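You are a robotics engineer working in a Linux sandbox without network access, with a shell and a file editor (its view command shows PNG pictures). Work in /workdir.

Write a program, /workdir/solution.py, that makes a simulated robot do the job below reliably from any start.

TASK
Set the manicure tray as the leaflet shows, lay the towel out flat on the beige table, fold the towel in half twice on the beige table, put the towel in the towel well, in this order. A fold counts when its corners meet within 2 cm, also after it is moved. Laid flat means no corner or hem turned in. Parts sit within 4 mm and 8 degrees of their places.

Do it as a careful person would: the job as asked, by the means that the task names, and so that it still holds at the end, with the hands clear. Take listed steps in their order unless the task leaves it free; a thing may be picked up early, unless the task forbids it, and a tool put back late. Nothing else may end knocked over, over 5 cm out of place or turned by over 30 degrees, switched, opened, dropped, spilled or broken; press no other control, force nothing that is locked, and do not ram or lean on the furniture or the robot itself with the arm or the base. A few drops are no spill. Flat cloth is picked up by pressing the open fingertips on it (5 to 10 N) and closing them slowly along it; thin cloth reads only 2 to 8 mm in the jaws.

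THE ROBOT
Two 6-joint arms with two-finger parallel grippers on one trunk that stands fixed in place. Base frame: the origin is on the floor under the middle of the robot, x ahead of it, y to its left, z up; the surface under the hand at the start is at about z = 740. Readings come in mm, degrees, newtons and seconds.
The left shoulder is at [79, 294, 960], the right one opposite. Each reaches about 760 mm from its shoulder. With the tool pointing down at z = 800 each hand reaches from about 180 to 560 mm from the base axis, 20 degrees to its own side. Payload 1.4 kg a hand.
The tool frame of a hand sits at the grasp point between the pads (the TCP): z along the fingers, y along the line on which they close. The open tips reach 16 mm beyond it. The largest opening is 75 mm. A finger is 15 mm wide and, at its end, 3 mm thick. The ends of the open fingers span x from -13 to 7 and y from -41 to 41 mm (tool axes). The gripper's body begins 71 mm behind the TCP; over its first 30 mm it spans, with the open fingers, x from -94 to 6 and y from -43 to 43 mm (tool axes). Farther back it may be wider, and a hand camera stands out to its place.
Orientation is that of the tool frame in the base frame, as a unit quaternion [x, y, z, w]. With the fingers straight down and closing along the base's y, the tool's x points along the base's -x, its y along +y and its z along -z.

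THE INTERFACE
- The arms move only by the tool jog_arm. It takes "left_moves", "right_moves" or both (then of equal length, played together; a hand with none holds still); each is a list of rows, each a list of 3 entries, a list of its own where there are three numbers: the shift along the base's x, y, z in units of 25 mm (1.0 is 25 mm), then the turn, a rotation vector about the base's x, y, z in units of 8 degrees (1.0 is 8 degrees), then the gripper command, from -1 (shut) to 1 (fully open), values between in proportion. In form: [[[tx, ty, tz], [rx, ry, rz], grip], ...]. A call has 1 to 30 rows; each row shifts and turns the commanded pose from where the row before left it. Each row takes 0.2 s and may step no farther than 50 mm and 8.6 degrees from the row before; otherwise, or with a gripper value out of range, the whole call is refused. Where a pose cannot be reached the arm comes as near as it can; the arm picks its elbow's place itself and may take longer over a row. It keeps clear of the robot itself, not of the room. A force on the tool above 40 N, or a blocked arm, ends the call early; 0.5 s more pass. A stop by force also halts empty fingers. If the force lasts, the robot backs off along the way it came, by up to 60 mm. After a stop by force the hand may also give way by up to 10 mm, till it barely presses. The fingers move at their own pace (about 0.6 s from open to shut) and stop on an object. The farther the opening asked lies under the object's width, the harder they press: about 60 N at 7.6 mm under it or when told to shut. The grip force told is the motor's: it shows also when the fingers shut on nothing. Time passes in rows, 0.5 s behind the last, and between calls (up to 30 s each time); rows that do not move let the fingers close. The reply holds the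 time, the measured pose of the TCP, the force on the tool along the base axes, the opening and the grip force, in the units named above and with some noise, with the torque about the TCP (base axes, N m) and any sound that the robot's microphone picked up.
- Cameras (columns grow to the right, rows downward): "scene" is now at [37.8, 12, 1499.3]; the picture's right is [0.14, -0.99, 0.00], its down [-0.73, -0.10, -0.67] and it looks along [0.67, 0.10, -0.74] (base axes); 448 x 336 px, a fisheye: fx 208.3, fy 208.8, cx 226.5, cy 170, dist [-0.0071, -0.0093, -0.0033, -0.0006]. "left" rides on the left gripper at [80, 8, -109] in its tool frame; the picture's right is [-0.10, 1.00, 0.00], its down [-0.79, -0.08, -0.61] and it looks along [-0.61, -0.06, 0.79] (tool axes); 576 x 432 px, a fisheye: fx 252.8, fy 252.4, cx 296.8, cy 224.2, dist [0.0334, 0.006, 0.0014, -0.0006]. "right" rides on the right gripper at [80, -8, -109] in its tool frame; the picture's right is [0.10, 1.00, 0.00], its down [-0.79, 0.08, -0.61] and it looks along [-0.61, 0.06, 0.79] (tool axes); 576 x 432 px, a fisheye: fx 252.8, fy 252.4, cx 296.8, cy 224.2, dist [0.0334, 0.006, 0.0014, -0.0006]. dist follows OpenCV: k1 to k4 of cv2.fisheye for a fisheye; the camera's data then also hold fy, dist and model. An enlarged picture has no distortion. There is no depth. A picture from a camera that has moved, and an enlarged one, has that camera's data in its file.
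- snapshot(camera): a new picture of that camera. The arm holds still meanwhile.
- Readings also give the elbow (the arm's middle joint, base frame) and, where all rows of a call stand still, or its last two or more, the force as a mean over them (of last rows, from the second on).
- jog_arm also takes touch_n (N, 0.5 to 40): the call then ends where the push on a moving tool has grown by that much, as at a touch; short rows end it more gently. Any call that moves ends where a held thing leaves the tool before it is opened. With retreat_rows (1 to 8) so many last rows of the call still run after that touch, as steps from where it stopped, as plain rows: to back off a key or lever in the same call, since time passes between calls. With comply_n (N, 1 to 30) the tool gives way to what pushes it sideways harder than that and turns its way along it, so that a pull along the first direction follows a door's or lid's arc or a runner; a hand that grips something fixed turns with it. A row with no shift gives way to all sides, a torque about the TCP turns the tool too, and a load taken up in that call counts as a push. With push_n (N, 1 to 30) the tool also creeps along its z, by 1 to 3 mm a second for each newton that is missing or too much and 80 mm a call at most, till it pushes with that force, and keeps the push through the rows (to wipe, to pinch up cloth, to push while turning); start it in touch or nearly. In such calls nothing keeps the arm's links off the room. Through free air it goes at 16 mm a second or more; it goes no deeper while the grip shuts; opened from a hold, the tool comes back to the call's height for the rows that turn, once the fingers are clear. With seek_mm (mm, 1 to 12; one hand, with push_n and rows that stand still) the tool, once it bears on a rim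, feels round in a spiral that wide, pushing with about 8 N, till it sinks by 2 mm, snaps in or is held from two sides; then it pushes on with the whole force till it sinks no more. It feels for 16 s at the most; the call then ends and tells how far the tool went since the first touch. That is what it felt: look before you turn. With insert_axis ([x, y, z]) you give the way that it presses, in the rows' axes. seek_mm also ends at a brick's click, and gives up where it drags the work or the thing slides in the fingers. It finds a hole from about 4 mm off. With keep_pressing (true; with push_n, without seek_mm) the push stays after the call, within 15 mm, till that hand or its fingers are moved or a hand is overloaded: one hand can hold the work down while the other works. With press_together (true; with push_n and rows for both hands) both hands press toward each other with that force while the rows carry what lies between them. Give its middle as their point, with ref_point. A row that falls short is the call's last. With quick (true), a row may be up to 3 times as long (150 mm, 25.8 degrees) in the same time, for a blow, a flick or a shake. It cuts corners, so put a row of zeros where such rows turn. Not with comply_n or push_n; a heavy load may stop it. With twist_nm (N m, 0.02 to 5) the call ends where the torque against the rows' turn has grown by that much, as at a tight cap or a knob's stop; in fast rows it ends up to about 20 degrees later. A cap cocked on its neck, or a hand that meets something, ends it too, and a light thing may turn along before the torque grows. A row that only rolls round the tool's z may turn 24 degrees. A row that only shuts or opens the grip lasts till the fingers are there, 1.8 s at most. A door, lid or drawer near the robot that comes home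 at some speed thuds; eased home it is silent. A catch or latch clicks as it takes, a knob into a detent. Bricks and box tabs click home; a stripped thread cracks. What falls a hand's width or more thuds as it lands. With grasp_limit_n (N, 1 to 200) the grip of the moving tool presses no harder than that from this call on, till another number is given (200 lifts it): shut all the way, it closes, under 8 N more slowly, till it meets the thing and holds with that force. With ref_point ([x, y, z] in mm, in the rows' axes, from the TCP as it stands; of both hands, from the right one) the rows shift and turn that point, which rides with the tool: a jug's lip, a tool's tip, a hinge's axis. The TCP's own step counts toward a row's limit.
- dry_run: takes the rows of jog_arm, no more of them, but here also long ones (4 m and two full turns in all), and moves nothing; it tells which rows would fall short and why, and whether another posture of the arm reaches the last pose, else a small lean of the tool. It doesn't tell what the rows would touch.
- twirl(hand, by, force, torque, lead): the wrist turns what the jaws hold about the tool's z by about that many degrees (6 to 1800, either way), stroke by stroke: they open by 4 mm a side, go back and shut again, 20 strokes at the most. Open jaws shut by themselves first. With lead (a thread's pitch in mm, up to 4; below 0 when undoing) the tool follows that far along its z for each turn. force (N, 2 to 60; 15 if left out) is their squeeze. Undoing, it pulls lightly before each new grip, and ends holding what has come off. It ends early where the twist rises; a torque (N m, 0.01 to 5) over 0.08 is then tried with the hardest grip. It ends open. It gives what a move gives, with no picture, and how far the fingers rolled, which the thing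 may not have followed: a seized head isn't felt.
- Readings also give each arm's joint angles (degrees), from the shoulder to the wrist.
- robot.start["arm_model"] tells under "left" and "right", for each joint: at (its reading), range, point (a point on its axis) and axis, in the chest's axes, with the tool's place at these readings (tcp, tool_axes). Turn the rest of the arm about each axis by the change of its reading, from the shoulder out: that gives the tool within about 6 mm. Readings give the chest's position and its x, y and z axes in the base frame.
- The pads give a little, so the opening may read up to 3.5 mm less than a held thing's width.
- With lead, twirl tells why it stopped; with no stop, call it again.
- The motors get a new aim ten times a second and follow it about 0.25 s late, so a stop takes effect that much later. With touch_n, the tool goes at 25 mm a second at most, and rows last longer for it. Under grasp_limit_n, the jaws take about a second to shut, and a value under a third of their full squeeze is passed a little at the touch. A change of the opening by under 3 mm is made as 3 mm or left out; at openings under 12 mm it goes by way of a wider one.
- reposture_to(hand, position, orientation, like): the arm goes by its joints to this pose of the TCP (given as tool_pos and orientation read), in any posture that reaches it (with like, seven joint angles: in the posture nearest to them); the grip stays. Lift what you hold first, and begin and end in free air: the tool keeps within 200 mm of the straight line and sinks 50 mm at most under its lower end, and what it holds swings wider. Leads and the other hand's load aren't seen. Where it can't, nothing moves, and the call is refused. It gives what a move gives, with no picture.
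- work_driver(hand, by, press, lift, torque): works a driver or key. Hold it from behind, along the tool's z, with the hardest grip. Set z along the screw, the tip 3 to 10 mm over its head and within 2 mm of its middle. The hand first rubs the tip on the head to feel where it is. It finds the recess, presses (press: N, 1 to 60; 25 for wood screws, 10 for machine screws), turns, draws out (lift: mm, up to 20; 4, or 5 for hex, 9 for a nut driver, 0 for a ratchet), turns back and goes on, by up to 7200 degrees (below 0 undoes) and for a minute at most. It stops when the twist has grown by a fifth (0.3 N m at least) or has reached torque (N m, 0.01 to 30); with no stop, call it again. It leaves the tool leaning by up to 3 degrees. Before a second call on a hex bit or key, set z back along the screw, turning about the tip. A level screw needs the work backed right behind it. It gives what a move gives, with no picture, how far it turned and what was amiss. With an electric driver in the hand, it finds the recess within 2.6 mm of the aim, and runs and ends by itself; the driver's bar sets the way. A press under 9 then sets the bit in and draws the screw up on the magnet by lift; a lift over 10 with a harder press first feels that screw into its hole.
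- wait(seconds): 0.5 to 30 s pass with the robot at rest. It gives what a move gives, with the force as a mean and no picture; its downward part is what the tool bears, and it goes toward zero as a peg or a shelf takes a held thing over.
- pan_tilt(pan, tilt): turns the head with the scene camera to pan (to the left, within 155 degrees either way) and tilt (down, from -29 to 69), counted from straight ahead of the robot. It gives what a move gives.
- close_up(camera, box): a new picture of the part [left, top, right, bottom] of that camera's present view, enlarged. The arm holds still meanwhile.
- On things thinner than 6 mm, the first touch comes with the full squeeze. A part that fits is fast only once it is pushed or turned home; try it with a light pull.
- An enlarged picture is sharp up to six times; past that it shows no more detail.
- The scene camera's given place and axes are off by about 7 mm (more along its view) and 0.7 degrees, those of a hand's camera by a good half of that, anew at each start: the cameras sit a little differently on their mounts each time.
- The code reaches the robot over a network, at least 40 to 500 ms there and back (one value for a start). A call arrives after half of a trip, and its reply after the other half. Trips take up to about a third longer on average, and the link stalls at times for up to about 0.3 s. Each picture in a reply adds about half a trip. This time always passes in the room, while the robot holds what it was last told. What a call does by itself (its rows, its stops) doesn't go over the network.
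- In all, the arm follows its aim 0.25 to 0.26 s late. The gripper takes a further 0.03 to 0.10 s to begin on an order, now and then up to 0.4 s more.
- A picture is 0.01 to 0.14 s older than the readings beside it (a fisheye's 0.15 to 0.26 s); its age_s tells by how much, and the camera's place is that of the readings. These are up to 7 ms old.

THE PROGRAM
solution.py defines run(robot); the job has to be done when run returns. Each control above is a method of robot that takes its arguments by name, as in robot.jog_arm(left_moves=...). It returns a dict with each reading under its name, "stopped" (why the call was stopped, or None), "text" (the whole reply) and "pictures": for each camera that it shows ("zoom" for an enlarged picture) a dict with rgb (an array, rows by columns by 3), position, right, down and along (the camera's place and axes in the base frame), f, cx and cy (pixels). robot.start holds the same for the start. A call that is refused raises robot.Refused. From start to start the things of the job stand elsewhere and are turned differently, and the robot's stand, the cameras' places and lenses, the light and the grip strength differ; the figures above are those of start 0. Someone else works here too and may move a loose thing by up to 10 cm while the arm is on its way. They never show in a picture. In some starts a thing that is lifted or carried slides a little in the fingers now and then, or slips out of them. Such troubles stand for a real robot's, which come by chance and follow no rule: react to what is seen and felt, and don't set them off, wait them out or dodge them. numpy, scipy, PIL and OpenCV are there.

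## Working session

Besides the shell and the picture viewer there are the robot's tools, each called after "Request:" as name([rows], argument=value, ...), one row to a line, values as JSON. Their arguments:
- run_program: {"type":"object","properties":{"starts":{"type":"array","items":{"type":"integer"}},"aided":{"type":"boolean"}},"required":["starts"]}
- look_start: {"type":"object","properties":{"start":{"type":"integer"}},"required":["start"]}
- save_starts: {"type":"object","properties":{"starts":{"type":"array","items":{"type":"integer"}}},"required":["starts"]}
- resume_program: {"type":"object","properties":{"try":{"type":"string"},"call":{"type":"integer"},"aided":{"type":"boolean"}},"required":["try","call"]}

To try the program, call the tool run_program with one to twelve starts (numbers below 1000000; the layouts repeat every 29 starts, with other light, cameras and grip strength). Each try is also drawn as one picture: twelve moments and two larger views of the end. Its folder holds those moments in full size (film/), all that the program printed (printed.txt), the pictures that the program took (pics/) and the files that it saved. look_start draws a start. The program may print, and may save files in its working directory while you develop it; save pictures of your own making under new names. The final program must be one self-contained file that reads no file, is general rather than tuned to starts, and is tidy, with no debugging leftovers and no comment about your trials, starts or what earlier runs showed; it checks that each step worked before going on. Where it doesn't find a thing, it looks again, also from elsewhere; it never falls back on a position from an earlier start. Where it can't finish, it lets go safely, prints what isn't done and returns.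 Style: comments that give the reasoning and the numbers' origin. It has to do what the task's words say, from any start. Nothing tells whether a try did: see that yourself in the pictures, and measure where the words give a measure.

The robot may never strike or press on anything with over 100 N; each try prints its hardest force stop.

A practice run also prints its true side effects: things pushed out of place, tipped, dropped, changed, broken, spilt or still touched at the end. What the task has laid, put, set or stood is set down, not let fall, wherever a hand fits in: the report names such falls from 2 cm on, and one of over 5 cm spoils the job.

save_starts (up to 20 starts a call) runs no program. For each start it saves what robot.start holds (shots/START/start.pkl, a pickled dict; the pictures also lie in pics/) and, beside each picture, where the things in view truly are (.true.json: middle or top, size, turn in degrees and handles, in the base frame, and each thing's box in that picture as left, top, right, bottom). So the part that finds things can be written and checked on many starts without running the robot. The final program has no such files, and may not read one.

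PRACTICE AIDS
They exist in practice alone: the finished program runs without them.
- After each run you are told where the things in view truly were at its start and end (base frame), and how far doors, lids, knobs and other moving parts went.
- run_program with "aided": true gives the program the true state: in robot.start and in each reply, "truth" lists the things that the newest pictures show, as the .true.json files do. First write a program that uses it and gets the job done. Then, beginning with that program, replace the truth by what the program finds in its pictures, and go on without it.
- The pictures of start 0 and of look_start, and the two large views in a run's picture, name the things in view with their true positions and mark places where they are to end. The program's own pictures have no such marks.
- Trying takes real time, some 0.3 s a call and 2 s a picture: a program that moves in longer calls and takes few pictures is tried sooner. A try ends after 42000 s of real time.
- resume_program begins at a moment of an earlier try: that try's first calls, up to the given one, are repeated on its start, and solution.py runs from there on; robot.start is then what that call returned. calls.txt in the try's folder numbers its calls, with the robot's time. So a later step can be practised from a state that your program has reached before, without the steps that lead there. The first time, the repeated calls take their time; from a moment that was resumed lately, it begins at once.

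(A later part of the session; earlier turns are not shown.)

```bash
cd /workdir && sed -n 1,260p src/n_towel.py
```

```text
TOWEL_LONG, TOWEL_SHORT = 332.0, 260.0
DEPTH, INSET = 40.0, 15.0                       # a corner is pinned this far behind its hem and from its side
HANG = TOWEL_LONG - DEPTH
TAUT = 4.0                                      # the hands carry a hem this much farther apart than they took it
LEFT_SHOULDER, HEAD, RIGHT_SHOULDER = np.array([[60.0, 300.0], [40.0, 0.0], [60.0, -300.0]])


class Outline:
    """The towel's outline on the table, in mm, with its pointed places."""

    def __init__(self, points):
        self.points = points                    # 1 mm apart, anticlockwise
        self.area = abs(cv2.contourArea(points.astype(np.float32)))
        self.middle = points.mean(0)

    def angles(self, span):
        """The inner angle at each point between the points span mm before and after it."""
        back, on = np.roll(self.points, span, 0) - self.points, np.roll(self.points, -span, 0) - self.points
        return np.degrees(np.arctan2(on[:, 0] * back[:, 1] - on[:, 1] * back[:, 0], (on * back).sum(1))) % 360

    def tips(self):
        sharp = self.angles(6) + self.angles(10) + self.angles(18)
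        least = sharp == ndimage.minimum_filter1d(sharp, 41, mode="wrap")
        return [Tip(self, k) for k in np.nonzero(least & (self.angles(10) < 140))[0]]

    def end(self, way):
        """The tip that lies farthest that way; a sharp one may lie 30 mm short of a blunt one."""
        return max(self.tips() + [Tip(self, (self.points @ way).argmax())], key=lambda tip: tip.xy @ way + 30 * (tip.angle < 110))

    def nearest(self, xy):
        return np.linalg.norm(self.points - xy, axis=1).argmin()

    def edge_hold(self, k):
        """A hold on a straight side, where one layer lies or two."""
        inward = left_of(unit(self.points[(k + 25) % len(self.points)] - self.points[k - 25]))
        return self.points[k] + DEPTH * inward, inward, DEPTH + 14, 1.5, 20

    def stretch(self, first, last):
        """The points from one index on to another."""
        return self.points[np.arange(first, first + (last - first) % len(self.points) + 1) % len(self.points)]

    def bow(self, first, last):
        """How far the outline from one tip on to another strays from the straight line."""
        return np.abs((self.stretch(first.index, last.index) - first.xy) @ left_of(unit(last.xy - first.xy))).max()

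    def rectangle(self):
        """Middle, the axis nearest to the base's x, and the sizes along and across it."""
        middle, sizes, turn = cv2.minAreaRect(self.points.astype(np.float32))
        swap = abs(wrap(turn, 180)) > 45
        return np.array(middle), rz(wrap(turn, 90))[:2, 0], np.array(sizes[::-1] if swap else sizes)

    def sides(self):
        """Like rectangle, for a folded towel: the axis is square to the crease at the far side, and the left and
        right sides are as they run in the near half, since the tube at a crease stands 15 mm high and seems to jut out."""
        middle, ahead, (length, width) = self.rectangle()
        u, v = ((self.points - middle) @ np.c_[ahead, left_of(ahead)]).T
        crease = (u > length / 4) & (np.abs(v) < width / 2 - 25)
        ahead = unit(ahead - np.polyfit(v[crease], u[crease], 1)[0] * left_of(ahead))
        u, v = ((self.points - middle) @ np.c_[ahead, left_of(ahead)]).T
        left, right = (np.median(v[(np.abs(u + length / 4 - 8) < length / 4 - 8) & (v * side > 40)]) for side in (1, -1))
        return middle + (left + right) / 2 * left_of(ahead), ahead, np.array([length, left - right])


class Tip:
    """A pointed place on an outline. It is crisp if two straight hems meet there squarely."""

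    def __init__(self, outline, index):
        self.index, self.xy = index, outline.points[index]
        before, after = outline.stretch(index - 45, index - 8), outline.stretch(index + 8, index + 45)
        self.inward = unit(unit(before[20] - self.xy) + unit(after[-21] - self.xy))
        if self.inward @ left_of(after[0] - before[-1]) < 0:
            self.inward = -self.inward
        self.hems = ways = unit(before[:10].mean(0) - before[-10:].mean(0)), unit(after[-10:].mean(0) - after[:10].mean(0))
        self.angle = math.degrees(math.acos(np.clip(ways[0] @ ways[1], -1, 1)))
        blunt = max(abs((self.xy - side.mean(0)) @ left_of(way)) for side, way in zip((before, after), ways))
        self.crisp = bool(abs(self.angle - 90) < 17 and blunt < 5)

    def square_up(self, outline):
        """Takes a curled or blunt tip for a right angle whose second side lies true."""
        side = unit(outline.stretch(self.index + 60, self.index + 80).mean(0) - outline.stretch(self.index + 20, self.index + 40).mean(0))
        self.hems, self.inward, self.crisp = (left_of(side), side), unit(left_of(side) + side), True
        self.xy = (outline.stretch(self.index - 40, self.index + 40) @ np.transpose(self.hems)).min(0) @ self.hems

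    def holds(self):
        """Holds that close across the tip, where it is wider than the open jaws."""
        return [(mm, self.xy + mm * self.inward, left_of(self.inward), 46.0, 0, 90) for mm in (32, 50)]


class Hem:
    """Two corners, in the outline's order, by which the hands can hang the towel up, and the ways to hold each.

    A hold is (inset from the end, place, inward, opening, layers, give). The best ones sweep one layer up from
    the hem of a corner that lies square; the others close on a point near the tip, from any side. Unless the
    corners are opposite ones, the weave runs at 45 degrees to a tip; held otherwise, the towel's side curls in."""

    def __init__(self, first, last, opposite=False):
        self.length = np.linalg.norm(last.xy - first.xy)
        along = (last.xy - first.xy) / self.length
        self.inward, self.ends = left_of(along), []
        for tip, way, (own_way, own_inward) in ((first, along, first.hems[::-1]), (last, -along, last.hems)):
            square = [(mm, tip.xy + DEPTH * own_inward + mm * own_way, own_inward, DEPTH + 14, 1, 30) for mm in (INSET, 30, 48)]
            weave = self.inward if opposite else unit(tip.inward + (way @ along) * left_of(tip.inward))
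            self.ends.append(square * int(tip.crisp and own_way @ way > 0.3) + [(0.7 * hold[0], hold[1], weave, *hold[3:]) for hold in tip.holds()])
        # The right hand takes the end that is nearer to it.
        self.sense = 1 if np.linalg.norm(first.xy - RIGHT_SHOULDER) > np.linalg.norm(last.xy - RIGHT_SHOULDER) else -1
        self.ends = self.ends[::-self.sense]
        self.holds = self.across = self.beside = None
        self.skim = 0.0


def begun_hem(outline):
    """The hem that runs to the left from a heap's nearest corner.

    It is followed for 183 mm, well short of its other corner, where the next hem lies
    beneath. As it may be turned under there, two layers are taken."""
    corner = outline.end(np.array([-1.0, 0.0]))
    before = np.linalg.norm(outline.stretch(corner.index + 1, corner.index)[::-1] - corner.xy, axis=1)
    end = Tip(outline, (corner.index - (before > min(183, before.max() - 5)).argmax()) % len(before))
    if not corner.crisp:
        corner.square_up(outline)
    hem = Hem(end, corner)
    hem.ends[int(hem.sense > 0)] = [(TOWEL_SHORT - 1.08 * hem.length, end.xy + 30 * hem.inward, hem.inward, 58.0, 2, 30)]
    return hem


def hems_from(outline, corner):
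    """The hems from a known corner to the crisp tips that point at it, the shortest first."""
    tips = [tip for tip in outline.tips() if tip.crisp and 190 < np.linalg.norm(tip.xy - corner.xy) < TOWEL_LONG + 20
            and max(way @ unit(corner.xy - tip.xy) for way in tip.hems) > 0.8]
    hems = [Hem(tip, corner) if tip.inward @ left_of(corner.xy - tip.xy) > 0 else Hem(corner, tip) for tip in tips]
    return sorted(hems, key=lambda hem: hem.length)


def part_hems(outline):
    """The short hems that face the robot from a crisp corner, the longest first.

    Where one bends off before its other corner, or that is hard to get at, up to 120 mm of it may hang loose."""
    hems, bends = [], outline.angles(15) < 148
    for corner in [tip for tip in outline.tips() if tip.crisp]:
        hems += [hem for hem in hems_from(outline, corner) if hem.length < TOWEL_SHORT - 28]
        for way in (1, -1):
            run = (corner.index + way * np.arange(TOWEL_SHORT + 15, dtype=int)) % len(bends)
            shows = 40 + bends[run[40:]].argmax()
            hem = Hem(*(corner, Tip(outline, run[shows]))[::way])
            spans = [mm for mm in (shows - 15, shows - 45, shows - 75) if 140 <= mm <= TOWEL_SHORT - INSET]
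            hem.ends[int(hem.sense != way)] = [(TOWEL_SHORT - mm, outline.points[run[mm]] + DEPTH * hem.inward, hem.inward, DEPTH + 14, 1, 30)
                                               for mm in spans]
            hems += [hem] * bool(spans)
    return sorted((hem for hem in hems if hem.inward[0] > 0.7), key=lambda hem: -hem.length)


def whole_hems(outline):
    """The short hems that show from corner to corner, the nearest first. A wavy one is up to 28 mm shorter."""
    tips = [tip for tip in outline.tips() if tip.crisp]
    hems = [Hem(a, b) for a in tips for b in tips if -28 < np.linalg.norm(a.xy - b.xy) - TOWEL_SHORT < 22
            and outline.bow(a, b) < 22 and a.hems[1] @ unit(b.xy - a.xy) > 0.85 and b.hems[0] @ unit(a.xy - b.xy) > 0.85]
    return sorted(hems, key=lambda hem: -hem.inward[0])


class Site:
    """A place for the flat towel: its near right corner, and the ways along and across it."""

    def __init__(self, origin, ahead):
        self.origin, self.ahead, self.left = np.array(origin), np.array(ahead), left_of(ahead)

    def at(self, along, across):
        return self.origin + along * self.ahead + across * self.left

    def reach(self, radius):
        """How far along the right hem the right hand gets, within this radius of its shoulder."""
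        d = self.at(0, INSET) - RIGHT_SHOULDER
        return math.sqrt(max(radius ** 2 - (d @ self.left) ** 2, 0.0)) - d @ self.ahead


def sites(rig, length):
    """Sites between the tray and the wall with their costs, the best first.

    They are turned so that the right hand reaches along all of one: it gets 740 mm from its
    shoulder in the air, and 650 mm on the table."""
    x, y, turn = combinations(np.arange(230, 365, 10.0), np.arange(0, 340, 8.0), np.arange(-20, 11, 5.0))
    axes, origin = rz(turn), np.c_[x, y, np.full(len(x), CLOTH_Z)]

    def place(along, across):
        return origin + along * axes[..., 0] + across * axes[..., 1]

    border = np.array([place(u, 0) for u in range(0, length + 1, 30)] + [place(u, v) for u in (0, length) for v in range(0, 261, 52)])
    things = np.min([solid.distance(border) for name, solid in rig.room.solids.items() if name != "wall"], (0, 1))
    front, wall = border[..., 0].min(0) - rig.front, rig.side - border[..., 1].max(0)
    short = [(740 - np.linalg.norm(place(length, INSET)[:, :2] - RIGHT_SHOULDER, axis=1), 1.0), (things - 30, 0.4), (front - 28, 0.5),
             (630 - np.linalg.norm(place(DEPTH, INSET)[:, :2] - RIGHT_SHOULDER, axis=1), 2.0), (wall - 50, np.where(x < rig.front + 215, 1.0, 0.3)),
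             (things - 10, 20.0), (front - 12, 5.0), (wall - 10, 5.0), (x - 245, 0.3), (-turn, 0.5 * (length > TOWEL_LONG))]
    cost = 0.3 * np.abs(turn) + 0.05 * x + 0.01 * y - sum(weight * np.minimum(room, 0) for room, weight in short)
    return [(cost[k], Site(origin[k, :2], axes[k, :2, 0])) for k in np.argsort(cost)[:200]]


class Towel:
    def __init__(self, rig):
        self.rig, self.hands = rig, ClothHands(rig)
        self.left, self.right = rig.arms["left"], rig.arms["right"]
        self.site = self.patch = self.plan = None

    def choose_site(self):
        """A site at which both hands can take the near corners, even if these land 15 mm off."""
        best = np.inf, None
        for cost, site in sites(self.rig, 360):
            for arm, across in ((self.right, INSET), (self.left, TOWEL_SHORT - INSET)):
                for along, off in ((DEPTH - 15, -8), (DEPTH + 15, 15)):
                    ways = cost < best[0] and self.hands.pinches(arm, site.at(along, across + off), site.ahead, DEPTH + 14, 1, 30)
                    cost += 0.1 * ways[0].cost if ways else 40
            best = min(best, (cost, site), key=lambda choice: choice[0])
        return best[1]

    @staticmethod
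    def purple(rgb, table):
        c = log_colour(rgb) - table
        return np.minimum(c[..., 2] - c[..., 1], 3 * (c[..., 0] - c[..., 1]) + 0.3)

    def look(self, z=CLOTH_Z - 1):
        self.rig.rest_both()
        return self.rig.look_round(lambda: self.see(z))

    def rough_plan(self):
        return Plan(self.rig.overview(), (100, -700), (950, 640), CLOTH_Z, 4.0)

    def see(self, z=CLOTH_Z - 1):
        rig, plan = self.rig, self.rough_plan()
        self.patch = self.purple(plan.rgb, rig.table_colour()) > 0.25
        rough = self.outline(plan, rig.table_colour()).points
        low, high = rough.min(0) - 25, rough.max(0) + 25
        view = rig.close_view(np.array([[x, y, CLOTH_Z] for x in (low[0], high[0]) for y in (low[1], high[1])]), 0)
        self.plan = Plan(view, low, high, z, 0.7)
        return self.outline(self.plan, rig.table_colour())

    def still_there(self):
        """Raises if over 15 square cm of purple now show more than 16 mm from where it was seen."""
        now = self.purple(self.rough_plan().rgb, self.rig.table_colour()) > 0.4
        if (ndimage.binary_opening(now, iterations=2) & ~ndimage.binary_dilation(self.patch, iterations=4)).sum() > 95:
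            raise Trouble("the towel has been moved")

    def outline(self, plan, table):
        """The outline of the largest purple patch, drawn half way between its colour and the table's."""
        score = cv2.GaussianBlur(self.purple(plan.rgb, table) * plan.seen, (0, 0), 0.8)
        level = 0.5 * np.median(score[score > 0.3]) if (score > 0.3).any() else 1.0
        rings = cv2.findContours((score > level).astype(np.uint8), cv2.RETR_EXTERNAL, cv2.CHAIN_APPROX_NONE)[0]
        ring = max(rings, key=cv2.contourArea, default=None)
        if ring is None or cv2.contourArea(ring) * plan.mm ** 2 < 2000:
            raise Trouble("the towel is not in view")
        ring = ring[:, 0] if cv2.contourArea(ring, oriented=True) > 0 else ring[::-1, 0]
        ring = ndimage.gaussian_filter1d(plan.to_mm(ring), 1.2, axis=0, mode="wrap")
        along = np.r_[0, np.cumsum(np.linalg.norm(np.diff(np.vstack([ring, ring[:1]]), axis=0), axis=1))]
        return Outline(np.array([np.interp(np.arange(0, along[-1]), along[:-1], c, period=along[-1]) for c in ring.T]).T)

    def set_back(self, outline, corner, along, outward):
        """How far the top layer's edge lies behind the outermost one, beside a corner of the folded towel.

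        Its shadow ends in the innermost rise of light; with none in sight, the edges are flush."""
        u, v = ((outline.points - corner) @ np.c_[along, outward]).T
        places, depths = np.arange(18.0, 46.0), np.arange(-3, 34, 0.5)
```

```bash
cd /workdir && sed -n 260,490p src/n_towel.py; cat src/z_main.py
```

```text
        places, depths = np.arange(18.0, 46.0), np.arange(-3, 34, 0.5)
        edge = np.array([v[np.abs(u - mm) < 1.5].max() for mm in places])
        points = corner + places[:, None, None] * along + (edge[:, None] - depths)[..., None] * outward
        light = cv2.remap(log_colour(self.plan.rgb).mean(-1), self.plan.to_px(points).astype(np.float32), None, cv2.INTER_LINEAR)
        rise = 2 * ndimage.gaussian_filter1d(light.mean(0), 2, order=1)
        edges = depths[(rise == ndimage.maximum_filter1d(rise, 5)) & (rise > 0.03) & (depths > 2.5)]
        # It lies about 8.5 mm higher, and so seems to lean away from the head, which is 750 mm up. Its blur adds 1.7 mm.
        return max(edges, default=0.0) + 8.5 * (corner - HEAD) @ outward / 750 - 1.7

    def is_flat(self, outline):
        sizes = np.sort(outline.rectangle()[2])
        return (sum(tip.crisp for tip in outline.tips()) == 4 and outline.area > 0.92 * sizes.prod()
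                and outline.area > 0.955 * TOWEL_LONG * TOWEL_SHORT and outline.points[:, 0].min() > self.rig.front + 5)

    def plan_hem(self, hem, site=None):
        """Picks a hold for each hand such that both fit at once; tells whether there is such a pair."""
        site, hands = site or self.site, self.hands
        goals = [(site.at(DEPTH + 15, across), hem.sense * site.ahead) for across in (INSET, TOWEL_SHORT - INSET)]
        best = np.inf
        for right_inset, *right in hem.ends[0]:
            # The best pinch at each pitch: the steeper ones leave the left hand more room.
            for pinch in list({way.pitch: way for way in hands.pinches(self.right, *right, goals[0], (), hem.skim)[::-1]}.values())[::-1]:
                joints = [self.right.inverse(*pose) for pose in (pinch.hover(), pinch.pose(10.0))]
                centres, radii = arm_shapes(self.right, joints, pinch.opening)
                shapes = [(centres[:, k], radii + 3) for k in (0, 1)]
                for left_inset, *left in hem.ends[1]:
                    # Each mm of cloth that hangs beyond a hand counts like one of crowding.
                    cost = pinch.cost + 2 * (right_inset + left_inset) + 60 * ((not right[3]) + (not left[3]))
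                    ways = hands.pinches(self.left, *left, goals[1], shapes, hem.skim) if cost + 8 < best else []
                    if ways and cost + ways[0].cost < best:
                        best, hem.beside = cost + ways[0].cost, shapes
                        hem.holds = {self.right: (*right, goals[0]), self.left: (*left, goals[1])}
                        hem.across = {self.right: right_inset, self.left: TOWEL_SHORT + TAUT - left_inset}
        return best < np.inf

    def take_hem(self, hem):
        self.hands.take(self.left, *hem.holds[self.left], hem.beside, self.still_there, hem.skim)
        self.hands.take(self.right, *hem.holds[self.right], check=self.still_there, skim=hem.skim)
        self.hands.carry({arm: [self.hands.holding(arm) + 60 * UP] for arm in hem.holds}, 22)

    def carry_hem(self, hem, way, step, level=0, still=2, site=None):
        """Both hands take the held hem through points given as (along the site, height)."""
        site = site or self.site
        ways = {arm: np.array([at(site.at(along, hem.across[arm]), TABLE_Z + height)
                               for along, height in way]) for arm in (self.right, self.left)}
        # High up, the left hand has to pass the window sill.
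        high = (ways[self.left][:, 2] > 900) & (ways[self.left][:, 0] < self.rig.front + 290)
        ways[self.left][high, 1] = np.minimum(ways[self.left][high, 1], self.rig.side - 66)
        self.hands.carry(ways, step, {arm: hem.sense * site.ahead for arm in ways}, level, still)

    def lay_down(self, hem, hang, overrun=110.0):
        """Lays what hangs from both hands toward the robot, dragging it a little to smooth it.

        If the right hand cannot begin far enough out, they end up to overrun mm nearer, or a pleat would stay."""
        far = min(hang + 95, self.site.reach(738))
        end = DEPTH + 2 - np.clip(hang + 63 - far, 0, overrun)
        self.carry_hem(hem, [(far / 2, HANG + 55), (far, hang + 40)], 24, still=4)
        self.carry_hem(hem, [(far - 5, hang + 10), (far - 150, hang - 55), (end + 58, 70), (end, DROP)], 16, 1)
        self.hands.settle()
        self.hands.let_go({self.right: -self.site.ahead, self.left: -self.site.ahead})

    def lay_flat(self, hem):
        self.take_hem(hem)
        self.lay_down(hem, HANG)

    def lay_across(self, hem):
        """Hangs the towel from any two corners and lays it down: then a hem runs ahead from the right one."""
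        self.take_hem(hem)
        span = np.linalg.norm(self.hands.holding(self.left) - self.hands.holding(self.right))
        hem.across = {self.right: 25.0, self.left: min(35 + span, max(self.rig.side - 60 - self.site.origin[1], 245))}
        self.lay_down(hem, 265.0, 0.0)

    def turn_over(self, hem):
        """Hangs the towel from a short hem and lays it away from the robot: the free hem comes to lie near.

        The way falls slowly at first, so that the free hem trails and is not overrun."""
        self.take_hem(hem)
        self.carry_hem(hem, [(40, HANG + 60), (-20, HANG + 60)], 24, still=4)
        far, end = min(HANG + 20, self.site.reach(730)), min(HANG + 20, self.site.reach(675))
        self.carry_hem(hem, [(-10, HANG + 25), (180, HANG - 50), (far, max(60, HANG + 60 - far)), (end, 16)], 16, 1)
        self.hands.let_go({self.right: self.site.ahead, self.left: self.site.ahead}, 40.0)

    def pull(self, hold, way, turn):
        """The left hand drags the towel along the table by one hold, and turns with it."""
        arm, inward = self.left, rz(turn)[:2, :2] @ hold[1]
        self.hands.take(arm, *hold, check=self.still_there)
        start = self.hands.holding(arm)[:2]
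        self.hands.carry({arm: [at(start + 15 * unit(way), TABLE_Z + 22), at(start + way, TABLE_Z + DROP)]}, 14, {arm: inward}, 1)
        self.hands.let_go({arm: -inward * (hold[3] > 0)})

    def crowding(self, points, room, front):
        """By how many mm these points (any number of sets) lack so much room to things, and to the table's front."""
        rig, raised = self.rig, np.concatenate([points, np.full_like(points[..., :1], CLOTH_Z)], -1)
        things = np.min([solid.distance(raised) for solid in rig.room.solids.values()], 0)
        return np.maximum(np.maximum(room - things, rig.front + front - points[..., 0]), 0).max(-1)

    def out_of_reach(self, ends):
        """Roughly by how many mm two hands fail to get at these pairs of points."""
        ends = np.stack([ends, ends[..., ::-1, :]])
        right, left = ends[..., 0, :], ends[..., 1, :]
        lacks = [np.linalg.norm(right - RIGHT_SHOULDER, axis=-1) - 590, np.linalg.norm(left - LEFT_SHOULDER, axis=-1) - 560,
                 255 - np.linalg.norm(left - LEFT_SHOULDER, axis=-1), 285 - ends[..., 0].min(-1),
                 2 * (np.abs(wrap(direction(left - right) - 65)) - 45)]
        return (np.maximum(lacks, 0).sum(0) + 2.5 * self.crowding(ends, 60, 55)).min(0)

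    def plan_shift(self, outline, hem):
        """The pull that brings the hem best within reach of both hands, or None.

        The towel slides as one sheet, and the point that trails is its centre of percussion."""
        ends = np.array([end[0][1] for end in hem.ends])
        gyration = np.mean(np.sum((outline.points - outline.middle) ** 2, 1)) / 2
        holds = [hold[1:] for end in hem.ends for hold in end[:2]]
        holds += [outline.edge_hold(k) for k in np.nonzero(outline.angles(45) > 160)[0][::35]]
        holds = [(hold, outline.middle - r * gyration / (r @ r)) for hold in holds for r in [hold[0] - outline.middle]]
        askew, length = combinations(np.arange(-60, 61, 10.0), np.arange(30, 201, 15.0))
        best = self.out_of_reach(ends) + 2 * self.crowding(outline.points[::20], 15, 15) - 5, None
        for hold, trailing in holds:
            lever = hold[0] - trailing
            ways = length[:, None] * (rz(askew)[:, :2, :2] @ unit(lever))
            turns = askew - 2 * np.degrees(np.arctan(np.tan(np.radians(askew / 2)) * np.exp(-length / np.linalg.norm(lever))))
            moved = (hold[0] + ways)[:, None] + (np.vstack([ends, hold[0], outline.points[::20]]) - hold[0]) @ rz(-turns)[:, :2, :2]
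            cost = (self.out_of_reach(moved[:, :2]) + self.crowding(moved[:, 2:3], 60, 45) + 2 * self.crowding(moved[:, 3:], 15, 15)
                    + np.maximum(np.linalg.norm(moved[:, 2] - LEFT_SHOULDER, axis=1) - 600, 0) + 0.06 * length + 0.1 * np.abs(askew))
            k = cost.argmin()
            ways_in = cost[k] < best[0] and self.hands.pinches(self.left, *hold)
            if ways_in and cost[k] + 0.1 * ways_in[0].cost < best[0]:
                best = cost[k] + 0.1 * ways_in[0].cost, (hold, ways[k], turns[k])
        return best[1]

    def shift(self, *pull):
        self.pull(*pull)

    def plan_smooth(self, outline):
        """A pull by one short hem: away from the robot if the towel lies near, else back to the site."""
        middle, ahead, (length, _) = outline.rectangle()
        short = self.site.at(length / 2 + 35, TOWEL_SHORT / 2) - middle
        way = short if short @ ahead < -45 else ahead * np.clip(2 * (TOWEL_LONG - length) + 60, 70, 115)
        return outline.edge_hold(outline.nearest(middle + ahead * np.sign(way @ ahead) * length / 2)), way, 0.0

    def smooth(self, *pull):
        """Drags a towel that is nearly flat: pleats, waves and rolled hems behind the hand run out."""
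        self.pull(*pull)

    def draw_out(self, hold, skim=0.0):
        """Hangs the towel from one point and lays it toward the robot. What hung lowest, and now trails, is a corner.

        The hanging cone is stiff and slants by up to 170 mm the way it lay, so the hand turns it to point ahead."""
        arm, site = self.left, self.site
        far, turned = site.at(min(400, 690 - site.origin[0]), 150), {arm: site.left}
        self.hands.take(arm, *hold, (site.at(200, 100), site.left), check=self.still_there, skim=skim)
        start = self.hands.holding(arm)
        self.hands.carry({arm: [start + 60 * UP, at(0.7 * start[:2] + 0.3 * far, TABLE_Z + 340), at(far, TABLE_Z + 420)]}, 26, turned, still=4)
        way = [at(far - 90 * site.ahead, TABLE_Z + 290), at(site.at(105, 65), TABLE_Z + 80), at(site.at(55, 50), TABLE_Z + 22)]
        self.hands.carry({arm: way}, 20, turned)
        self.hands.let_go({arm: -site.ahead}, 40.0, 12.0)

    def draw_corner(self, hold, skim=0.0):
        """The same by a corner, so that the opposite corner trails."""
        self.draw_out(hold, skim)

    def next_step(self, outline, done, folded):
        """What the towel's outline allows next, and with what; done are the steps so far, None for a failed one.

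        A pinch on a heap takes all the layers under it, so only tips are pinched, and each step bares those for the
        next: any tip, a corner, two opposite corners, the corners of a long hem, of a short one, and of the other short one."""
        last, ahead = done[-1] if done else None, self.site.ahead
        hung = [step for step in done if step not in (None, self.shift, self.smooth)]
        if (hung[-1:] == [self.lay_flat] and self.lay_flat in done[-2:] and not self.is_flat(outline)
                and outline.area > max(0.6 * TOWEL_LONG * TOWEL_SHORT, 0.8 * outline.rectangle()[2].prod())):
            pull = self.plan_smooth(outline)
            if last != self.smooth or pull[1] @ ahead < 0:
                return self.smooth, pull
        hems = whole_hems(outline) * (done[-2:] != [None] * 2 and not folded)
        for hem in hems:
            if self.plan_hem(hem):
                if hem.sense > 0 and all(hold[3] for hold in hem.holds.values()) and (hung[-2:] != [self.lay_flat] * 2 or self.is_flat(outline)):
                    return self.lay_flat, (hem,)
                if done[-3:] != [self.turn_over] * 3:
                    return self.turn_over, (hem,)
        # Only after these steps, and in the heap as it is found, is the near hem known to be a short one.
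        if (hung[-1:] in ([], [self.turn_over], [self.lay_flat]) and hung[-3:] != [self.turn_over] * 3 and done[-2:] != [None] * 2
                and outline.area > 0.5 * TOWEL_LONG * TOWEL_SHORT):
            for hem in part_hems(outline):
                if self.plan_hem(hem):
                    return self.turn_over, (hem,)
        pull = hems and outline.area > 0.5 * TOWEL_LONG * TOWEL_SHORT and done[-3:] != [self.shift] * 3 and self.plan_shift(outline, hems[0])
        if pull:
            return self.shift, pull
        if not folded and len(done) < 3 and set(done) <= {None, self.shift}:
            hem = begun_hem(outline)
            if self.plan_hem(hem):
                return self.turn_over, (hem,)
            # The corner is out of the right hand's reach, or lies on the tray: it trails when the hem is drawn away.
            corner, hold, goal = hem.ends[0][-1][1], hem.ends[1][0][1:], self.site.at(130, 225)
            if self.hands.pinches(self.left, *hold):
                return self.shift, (hold, goal - hold[0], wrap(direction(goal - corner) - direction(hold[0] - corner)))
        if last in (self.draw_corner, self.lay_across) and done[-3:] != [self.lay_across] * 3:
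            corner = outline.end(-ahead - 0.7 * self.site.left)
            hems = hems_from(outline, corner)
            for hem in hems + [Hem(corner, outline.end(ahead), last == self.draw_corner)]:
                if hem.length > 190 and self.plan_hem(hem):
                    # Bowed, a long hem still spans 285 mm.
                    return self.turn_over if hem in hems and hem.length < 274 else self.lay_across, (hem,)
        tips = sorted(outline.tips(), key=lambda tip: -np.linalg.norm(tip.xy - outline.middle))
        corners = [outline.end(ahead)] * (last in (self.draw_out, self.draw_corner)) + [tip for tip in tips if tip.crisp] * (not folded)
        choices = [(step, hold) for step, some in ((self.draw_corner, corners), (self.draw_out, tips)) for tip in some
                   for hold in [hold[1:] for hold in tip.holds() if self.hands.pinches(self.left, *hold[1:])][:1]]
        choices.append((self.draw_out, (outline.middle, self.site.left, 60.0, 0, 90)))
        # After each failed step the next hold is tried.
        failed = len(done) - max((k + 1 for k, step in enumerate(done) if step), default=0)
        step, hold = choices[failed % len(choices)]
        return step, (hold,)

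    def put_down(self):
        """After a mishap: lowers what is still held on to the table, and lets go."""
        for arm in list(self.hands.held):
            if arm.opening < EMPTY:
                self.hands.let_go({arm: np.zeros(2)}, 40.0)
        held = list(self.hands.held)
        if held and max(self.hands.holding(arm)[2] for arm in held) > TABLE_Z + 80:
            if len(held) == 2:
                self.hands.let_go({held.pop(held.index(self.right)): np.zeros(2)}, 40.0)
            arm, end = held[0], self.site.at(60, 90 if held[0] is self.left else 30)
            self.rig.go_rest("right" if arm is self.left else "left")
            height = self.hands.holding(arm)[2] - TABLE_Z
            far = end + self.site.ahead * min(height, 200)
            self.hands.carry({arm: [at(far, TABLE_Z + max(height, 60)), at(end, TABLE_Z + 20)]}, 20)
        if held:
            self.hands.let_go({arm: np.zeros(2) for arm in held}, 40.0)


def run(robot):
    rig, undone = Rig(robot), ["setting the tray", "laying the towel flat, folding it and putting it in the well"]
    try:
        rig.calibrate()
        setting = Setting(rig)
        setting.set_all()
        if setting.held:
            raise Trouble("a part cannot be set down anywhere")
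        setting.make_room()
        setting.stand_file_up()
        try:
            undone[1:] = [] if Folding(setting).finish() else ["bringing the towel's corners within 2 cm of each other"]
        except Trouble as trouble:
            print("Stopped:", trouble)
        # The work beside the tray may have shaken it, so the parts are looked at once more.
        upright = setting.stand_file_up()
        rig.rest_both()
        setting.check_set()
        undone[:1] = ["standing the %s in its hole" % name for name in ORDER if not setting.is_set(name) or (name == "file" and not upright)]
    except (Trouble, robot.Refused) as trouble:
        print("Stopped:", trouble)
    with contextlib.suppress(Trouble, robot.Refused):
        rig.rest_both()
    print("Not done: %s." % "; ".join(undone) if undone else "Done.")
```

```bash
cd /workdir && sed -n 1,290p src/j_set.py
```

```text
ORDER = ("lotion", "cleanser", "block", "file", "cup", "jar", "pot", "pusher")      # the leaflet's steps 2 to 5, two parts each
PAD = np.array([-2.0, 0.0, 4.0])                # where a part's axis crosses the pads (tool axes)
PART_GRIP = 22.0                                # newtons that hold the heaviest bottle firmly and don't harm plastic
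# Where to feel for a hole, in mm along and across the camera's sight: a picture tells least along it.
# The holes' play and chamfers take up 2.5 mm either way.
PECKS = ((0, 0), (3.5, 0), (-3.5, 0), (0, 0), (7, 0), (-7, 0), (2, 3), (-2, -3), (-2, 3), (2, -3), (10, 0), (-10, 0))


class Grasps:
    """The ways to hold a shape, as tool poses in its own axes, by kind and by turn.

    The pads close across its axis, the hand leaning from it by some angle. The turns
    of one kind look alike, so it may be taken with one of them and set down with another."""

    def __init__(self, shape):
        self.turns = np.arange(0, 360, 15 if shape.depth is None else 90 if shape.depth == 1 else 180)
        leans = (-135, -120, -105, -90, -75, -55, -45, -30, -15, 0, 15, 30, 42, 52, 62, 75, 90, 105, 120, 135)
        side, lean, height = combinations((0, 90) if len(self.turns) == 2 else (0,), leans, shape.grips)
        self.R = rz(side[:, None] + self.turns) @ (ry(-lean) @ DOWN_TOOL)[:, None]
        self.p = height[:, None, None] * UP - self.R @ PAD
        self.width = 2 * np.where(side, *shape.half)
        # The hand backs off till its tips are past the end or the side, and a little more.
        cos, sin = np.abs(np.cos(np.radians(lean))) + 1e-6, np.abs(np.sin(np.radians(lean))) + 1e-6
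        to_end = np.where(np.abs(lean) < 90, shape.height - height, height)
        self.back = np.maximum(np.minimum(to_end / cos, (shape.half[0] + 8 * cos) / sin) + 32, 48)
        # With a lean of 15 degrees the camera sees both the part's foot and the tray well.
        self.cost = np.minimum(0.008 * (lean - 15) ** 2, 45) + 0.25 * side + 0.1 * np.abs(height - shape.height / 2)


class Move:
    """A planned way to take a part: the tool's pose, the part's width in the jaws and their opening
    round it, how far the hand backs off, and where the part is to go."""

    def __init__(self, cost, arm=None, part=None, pose=None, width=0.0, opening=0.0, back=0.0, goal=None):
        self.cost, self.arm, self.part, self.pose, self.goal = cost, arm, part, pose, goal
        self.width, self.opening, self.back = width, opening, back

    def hover(self):
        return self.pose[0] - self.back * self.pose[1][:, 2], self.pose[1]


class Setting:
    """Puts the parts in their holes."""

    def __init__(self, rig):
        self.rig, self.room, self.finder = rig, rig.room, Finder(rig)
        self.home = rig.tray                    # where the tray stood at first
        self.held = None                        # the part in the hand, in the tool's axes
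        self.failures = dict.fromkeys(ORDER, 0)
        self.sure = set()                       # the parts that a hand has seen standing in their holes
        self.unclear = None                     # a part that the hand's camera did not make out where it was thought to be

    def hole(self, name, tray=None):
        R, p = tray or tray_pose(self.rig.tray)
        return Thing(SHAPES[name], p + R @ at(HOLES[name], TRAY_FLOOR), R)

    def is_set(self, name):
        part = self.finder.parts.get(name)
        return name in self.sure or (bool(part) and np.linalg.norm(part.p - self.hole(name).p) < 6 and part.tilt < 8)

    def filled(self):
        return [name for name in ORDER if self.is_set(name)]

    def follow_tray(self):
        """Looks whether the tray has been moved; what stands in it has then gone along."""
        rig, filled = self.rig, self.filled()
        rig.overview()
        fit = fit_tray(rig.close_view(rig.tray_corners()), rig.tray, filled)
        place = tray_place(fit if fit.count > 130 and fit.share > 0.45 else rig.find_tray(filled))
        if (np.abs(wrap(place - rig.tray)) > [3.0, 3.0, 1.0]).any():
            rig.set_tray(place)
            for name in filled:
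                self.finder.note(name, self.hole(name))

    def rate(self, arm, name, foot, p, R, opening, back, most, spare):
        """Tool poses round a part whose foot is there, raised by up to most mm till the tips clear what is under them, and their costs.

        They must keep spare mm off things, and spare degrees off the joints' limits."""
        tips = p[:, None] + np.transpose(combinations([-9, 6], np.r_[-1, -0.6, 0.6, 1] * (opening / 2 + 3), [TIP])) @ np.swapaxes(R, 1, 2)
        rise = np.maximum((self.room.floor(tips, 2.0) + 1.5 - tips[..., 2]).max(1), 0)
        p, cost, away = p + rise[:, None] * UP, 1.5 * rise + 999 * (rise > most + 3 - spare), back[:, None] * R[..., 2]
        sight_line = foot + 25 * UP + np.linspace(0.15, 0.6, 4)[:, None, None] * (p + R @ arm.mount[0] - foot)
        for other in set(ORDER) & set(self.room.solids) - {name}:
            cost += 15 * (self.room.solids[other].distance(sight_line) < 5).any(0)
        for k, point in enumerate((p, p - away / 2, p - away, p + 45 * UP)):
            joints = arm.inverse(point, R)
            cost[arm.margin(joints) < spare] = 999
            some = cost < 300
            if some.any():
                gaps, shapes = self.room.gaps_to_things(arm, joints[some], opening, (name,) + LOW_THINGS)
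                gaps = np.minimum(gaps, gaps_between(shapes, self.room.other_arm(arm)))
                low = (shapes[0][0][..., 2] - shapes[1] - self.room.floor(shapes[0][0], 2.0)).min(1)
                cost[some] += (strain(arm, joints[some]) + 0.12 * np.clip(18 - gaps, 0, None) ** 2) * (1, 0.3, 0.3, 0.3)[k]
                cost[some] += 999 * ((gaps < spare) | (low < spare - 2))
        return p, cost

    def rate_grasps(self, arm, name, part, room, most, spare):
        grasps = Grasps(part.shape)
        if 0 < part.tilt < 8:
            # What leans in a holder is straightened by the jaws; held aslant it would jam there.
            part = Thing(part.shape, part.at(HOLE_DEPTH / 2) - HOLE_DEPTH / 2 * UP, rot(np.cross(part.R[:, 2], UP)) @ part.R)
        p, R = part.p + grasps.p @ part.R.T, part.R @ grasps.R
        p, cost = self.rate(arm, name, part.p, p.reshape(-1, 3), R.reshape(-1, 3, 3), grasps.width.max() + 2 * room,
                            np.repeat(grasps.back, len(grasps.turns)), most, spare)
        return p.reshape(grasps.p.shape), R, cost.reshape(grasps.p.shape[:2])

    def plan(self, name, part, goal, arms, spare, stay=0.1):
        """The best way for one of these arms to take the part so that it can also set it down at goal.

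        stay is the cost of each degree that the arm has to turn for it."""
        shape, best = part.shape, Move(300.0)
        grasps, parts = Grasps(shape), [part]
        # After each failure other grasps get a chance.
        liking = grasps.cost + np.random.default_rng(self.failures[name]).uniform(0, 12 * self.failures[name], len(grasps.cost))
        if shape.depth is None:
            across = unit(np.cross(part.R[:, 2], -UP if part.tilt > 8 else [1, 0, 0]))
            parts = [Thing(shape, part.p, np.c_[np.cross(across, part.R[:, 2]), across, part.R[:, 2]])]
        elif shape.depth == 1 and part.tilt > 45:
            parts.append(Thing(shape, part.at(shape.height), part.R @ rx(180)))
        for arm in arms:
            setting = liking + self.rate_grasps(arm, name, goal, 5.0, 6.0 if goal.tilt < 45 else 14.0, spare)[2].min(1) + 20 * (arm.hand == "left")
            for part, room in ((part, room) for part in parts for room in (9.0, 5.0) if setting.min() + 4 * (9 - room) < best.cost):
                p, R, cost = self.rate_grasps(arm, name, part, room, 14.0 if shape.half[1] < 8 else 8.0, spare)
                hover = arm.inverse(p - grasps.back[:, None, None] * R[..., 2], R)
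                cost += setting[:, None] + 4 * (9 - room) + np.minimum(stay * np.abs(hover - arm.joints()).max(-1), 60)
                k = np.unravel_index(cost.argmin(), cost.shape)
                if cost[k] < best.cost:
                    best = Move(cost[k], arm, part, (p[k], R[k]), grasps.width[k[0]], 2 * (shape.half[0] + room), grasps.back[k[0]], goal)
        return best

    def stops(self, name):
        """Places in the empty towel well where a part can be stood, or laid, to be taken anew."""
        shape, (R, p) = SHAPES[name], tray_pose(self.rig.tray)
        spots = [p + R @ at(WELL_CENTRE + [u, 0], TRAY_FLOOR) for u in (-45, 45)]
        stood = [Thing(shape, spot, rz(turn)) for spot in spots for turn in (0, 45)[:1 + (shape.depth == 1)] if shape.half.min() > 10]
        middle = p + R @ at(WELL_CENTRE, TRAY_FLOOR + shape.half[1])
        return stood + [Thing(shape, middle - axes[:, 2] * shape.height / 2, axes) for axes in rz(np.arange(0, 360, 45)) @ ry(90) @ rz(90)]

    def choose(self, name, spare):
        """The best next move for a part: into its hole, or else to a stop from where it can go there."""
        part, hole, arms = self.finder.parts[name], self.hole(name), list(self.rig.arms.values())[::-1]
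        best = self.plan(name, part, hole, arms, spare)
        least = best.cost if best.arm else 500.0
        for stop in self.stops(name):
            # Setting down and taking anew is a risk of its own, the more so for a part that lies.
            detour = 80 + 50 * (stop.tilt > 45) + 100 * (part.shape.half[1] < 8)
            first = self.plan(name, part, stop, arms, spare) if detour < least else best
            if first.arm and first.cost + detour < least:
                second = self.plan(name, stop, hole, arms, spare + 1.5)
                if second.arm and first.cost + detour + second.cost < least:
                    least, best = first.cost + detour + second.cost, first
        return best

    def look_again(self, arm, name, sight):
        """Refits the part and its neighbours from the hand, which makes up for the arm's own errors there."""
        finder, part = self.finder, self.finder.parts[name]
        for other, neighbour in list(finder.parts.items()):
            if neighbour and other != name and not self.is_set(other) and np.linalg.norm(neighbour.middle - part.middle) < 110:
                found = finder.rested(neighbour, [sight])
                finder.note(other, found if found.quality > SEEN else neighbour)
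        close = [finder.closer(arm, sight, part)]
        found = finder.rested(part, close)
        if found.quality < SEEN:
            around = finder.best_of([part], [sight], shifts(*[np.arange(-20, 21, 4)] * 2), 2.5, spread(np.eye(3), (10, 10, 4), 10), 1)
            found = max(found, finder.rested(around, close), key=lambda thing: thing.quality)
        if found.quality > SEEN - 0.1:
            finder.note(name, found)
        elif part is not self.unclear:
            # If the head still finds it there, it has not been moved, and this view is just a poor one.
            self.unclear = part
            raise Trouble("the %s is no longer there" % name)
        return finder.parts[name]

    def pick(self, name, move):
        """Takes the part and lifts it; returns the move as it was made."""
        arm, shape = move.arm, SHAPES[name]
        for _ in range(3):
            hover = arm.inverse(*move.hover())
            wide = next((mm for mm in (75.0, 55.0) if mm > move.opening and self.room.gaps(arm, [hover], mm)[0] > 10), move.opening)
            self.room.travel(arm, hover, wide, then=[arm.inverse(*move.pose)])
            arm.jaws(wide)
            sight = self.finder.hand_sight(arm)
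            move = self.plan(name, self.look_again(arm, name, sight), move.goal, [arm], 0.0, stay=3.0)
            if not move.arm:
                raise Trouble("the hand cannot get at the %s" % name)
            if (np.array(pose_gap(arm.pose(), move.hover())) < (15, 10)).all():
                break
        else:
            raise Trouble("the %s looks different from each side" % name)
        p, R = move.pose
        arm.through([move.hover()], opening=move.opening, still=2)
        arm.through([(p - (move.back - 12) * R[:, 2], R)], step=10.0)
        arm.settle(p - (move.back - 12) * R[:, 2], R, mm=1.2, tries=3)
        arm.through([(p - 5 * R[:, 2], R)], step=8.0)
        arm.settle(p, R, mm=1.0, tries=3)
        if move.part.tilt > 80 and shape.half[1] < 8:
            self.lower(arm, p - 4 * UP, R)
        width = arm.jaws(0, rows=6, grasp_limit_n=PART_GRIP)
        if not max(EMPTY, 0.5 * move.width) < width < move.width + 4:
            self.release(arm, move.opening, move.back)
            raise Trouble("the jaws did not close on the %s" % name)
        # Closing has moved the part into the plane between the pads.
        p, R = arm.pose()
        axes, middle = R.T @ move.part.R, (move.part.middle - p) @ R * [1, 0, 1]
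        axes = rot(np.cross(axes[:, 2], unit(axes[:, 2] * [1, 0, 1]))) @ axes
        if name == "block":
            # The foam is squeezed all along.
            axes, shape = axes @ rz(90 * (abs(axes[1, 0]) > 0.7)), block_shape(width / 25)
        self.hold(arm, Thing(shape, middle - axes[:, 2] * shape.height / 2, axes))
        self.finder.note(name, None)
        self.sure.discard(name)
        if move.part.tilt < 20 and self.room.floor(move.part.p, 0.0) > move.part.p[2] + 9:
            self.draw_out(name, move, sight)
        arm.through([(p + 45 * UP, R)], step=7.0, still=2)
        return move

    def draw_out(self, name, move, sight):
        """Lifts a part out of its holder or hole. The board is so light that a little friction takes it along:
        so the part goes up in a spiral, which frees it from each wall in turn, and the board is looked at afterwards."""
        arm, (p, R), prior = move.arm, move.arm.pose(), spread(np.eye(3), (6, 6, 0.1), (0.1, 0.1, 2))
        spiral = [(p + rz(90 * k) @ [1.5, 0, 2 * k], rz(2.5 * math.sin(k)) @ R) for k in range(1, 14)]
        arm.through(spiral + [(p + 38 * UP, R)], step=5.0, still=2)
        before = self.finder.board.fitted([sight], prior, (8, 5, 3, 2))
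        after = before.fitted([self.finder.hand_sight(arm)], prior, (8, 5, 3, 2))
        if before.quality > 0.2 and after.quality < 0.4 * before.quality:
            arm.through([(p, R)], step=4.0, still=2)
            self.release(arm, move.opening, move.back)
            self.finder.note(name, move.part)
            raise Trouble("the %s is stuck in its holder" % name)

    def hold(self, arm, held):
        radius = np.linalg.norm(held.shape.half) if held.shape.depth else held.shape.half[0]
        self.held = held
        arm.load = np.array([np.r_[held.at(z), radius + 1] for z in np.linspace(0.6 * radius, held.shape.height - 0.6 * radius, 6)])

    def see_held(self, arm):
        """Measures how the part sits in the fingers; returns the wide sight.

        It can only have slid along itself and swung about the pads. As one view leaves much open,
        a pose far from the last one is believed only if it fits clearly better."""
        if arm.opening < EMPTY:
            self.held, arm.load = None, np.zeros((0, 4))
            raise Trouble("the part has slipped out of the hand")
        (p, R), held, sight = arm.pose(), self.held, self.finder.hand_sight(arm)
        part, pad = Thing(held.shape, p + R @ held.p, R @ held.R), p + R @ PAD
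        self.finder.hide_behind_others(sight, part)
        prior = spread(np.c_[np.cross(R[:, 1], part.R[:, 2]), R[:, 1], part.R[:, 2]], (1.5, 1, 4), (1, 3, 1))
        other = max((Thing(part.shape, pad + swing @ (part.at(slide) - pad), swing @ part.R).fitted([sight], prior / 4, (5, 3, 2))
                     for swing in R @ ry(np.arange(-40, 41, 10)) @ R.T for slide in range(-32, 17, 8)), key=lambda thing: thing.quality * thing.support)
        close = [self.finder.closer(arm, sight, part)]
        found = part.fitted(close, prior, (3, 2, 1.5, 1.5))
        if pose_gap((other.middle, other.R), (found.middle, found.R))[0] > 6:
            close = [self.finder.closer(arm, sight, other)]
        other = other.fitted(close, prior / 4, (3, 2, 1.5, 1.5))
        if other.quality > max(1.1 * found.quality + 0.03, SEEN - 0.05) and other.support > 1.15 * found.support:
            found = other
        if found.quality > SEEN - 0.1:
            self.hold(arm, Thing(part.shape, (found.p - p) @ R, R.T @ found.R))
        return sight

    def tool_for(self, goal, turn):
        R = goal.R @ rz(turn) @ self.held.R.T
        return goal.p - R @ self.held.p, R

    def release(self, arm, opening, back):
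        self.held, arm.load = None, np.zeros((0, 4))
        arm.jaws(opening, rows=4, grasp_limit_n=200)
        p, R = arm.pose()
        arm.through([(p - back * R[:, 2], R)], step=9.0, still=2)

    def aim(self, name, move, goal, stay):
        """The tool's pose that sets the held part at goal, and how many mm short of it the fingertips would touch."""
        arm, turns = move.arm, Grasps(goal.shape).turns
        load, arm.load = arm.load, np.zeros((0, 4))
        p, R = self.tool_for(goal, turns)
        raised, cost = self.rate(arm, name, goal.p, p, R, move.width + 10, np.full(len(turns), move.back), 7.0 if goal.tilt < 5 else 15.0, 0.0)
        turning = np.abs(arm.inverse(p + 30 * UP, R) - arm.joints()).max(1)
        k, arm.load = (cost + np.minimum(stay * turning, 60)).argmin(), load
        if cost[k] > 300:
            raise NoWay("the %s cannot be set down as it is held" % name)
        return p[k], R[k], raised[k, 2] - p[k, 2]

    def put(self, name, move, goal):
        """Brings the held part to goal, its hole or a stop, and lets go there."""
        arm, in_hole = move.arm, np.linalg.norm(goal.p - self.hole(name).p) < 1
        self.see_held(arm)
        p, R, short = self.aim(name, move, goal, 0.05)
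        for count, peck in enumerate(PECKS):
```

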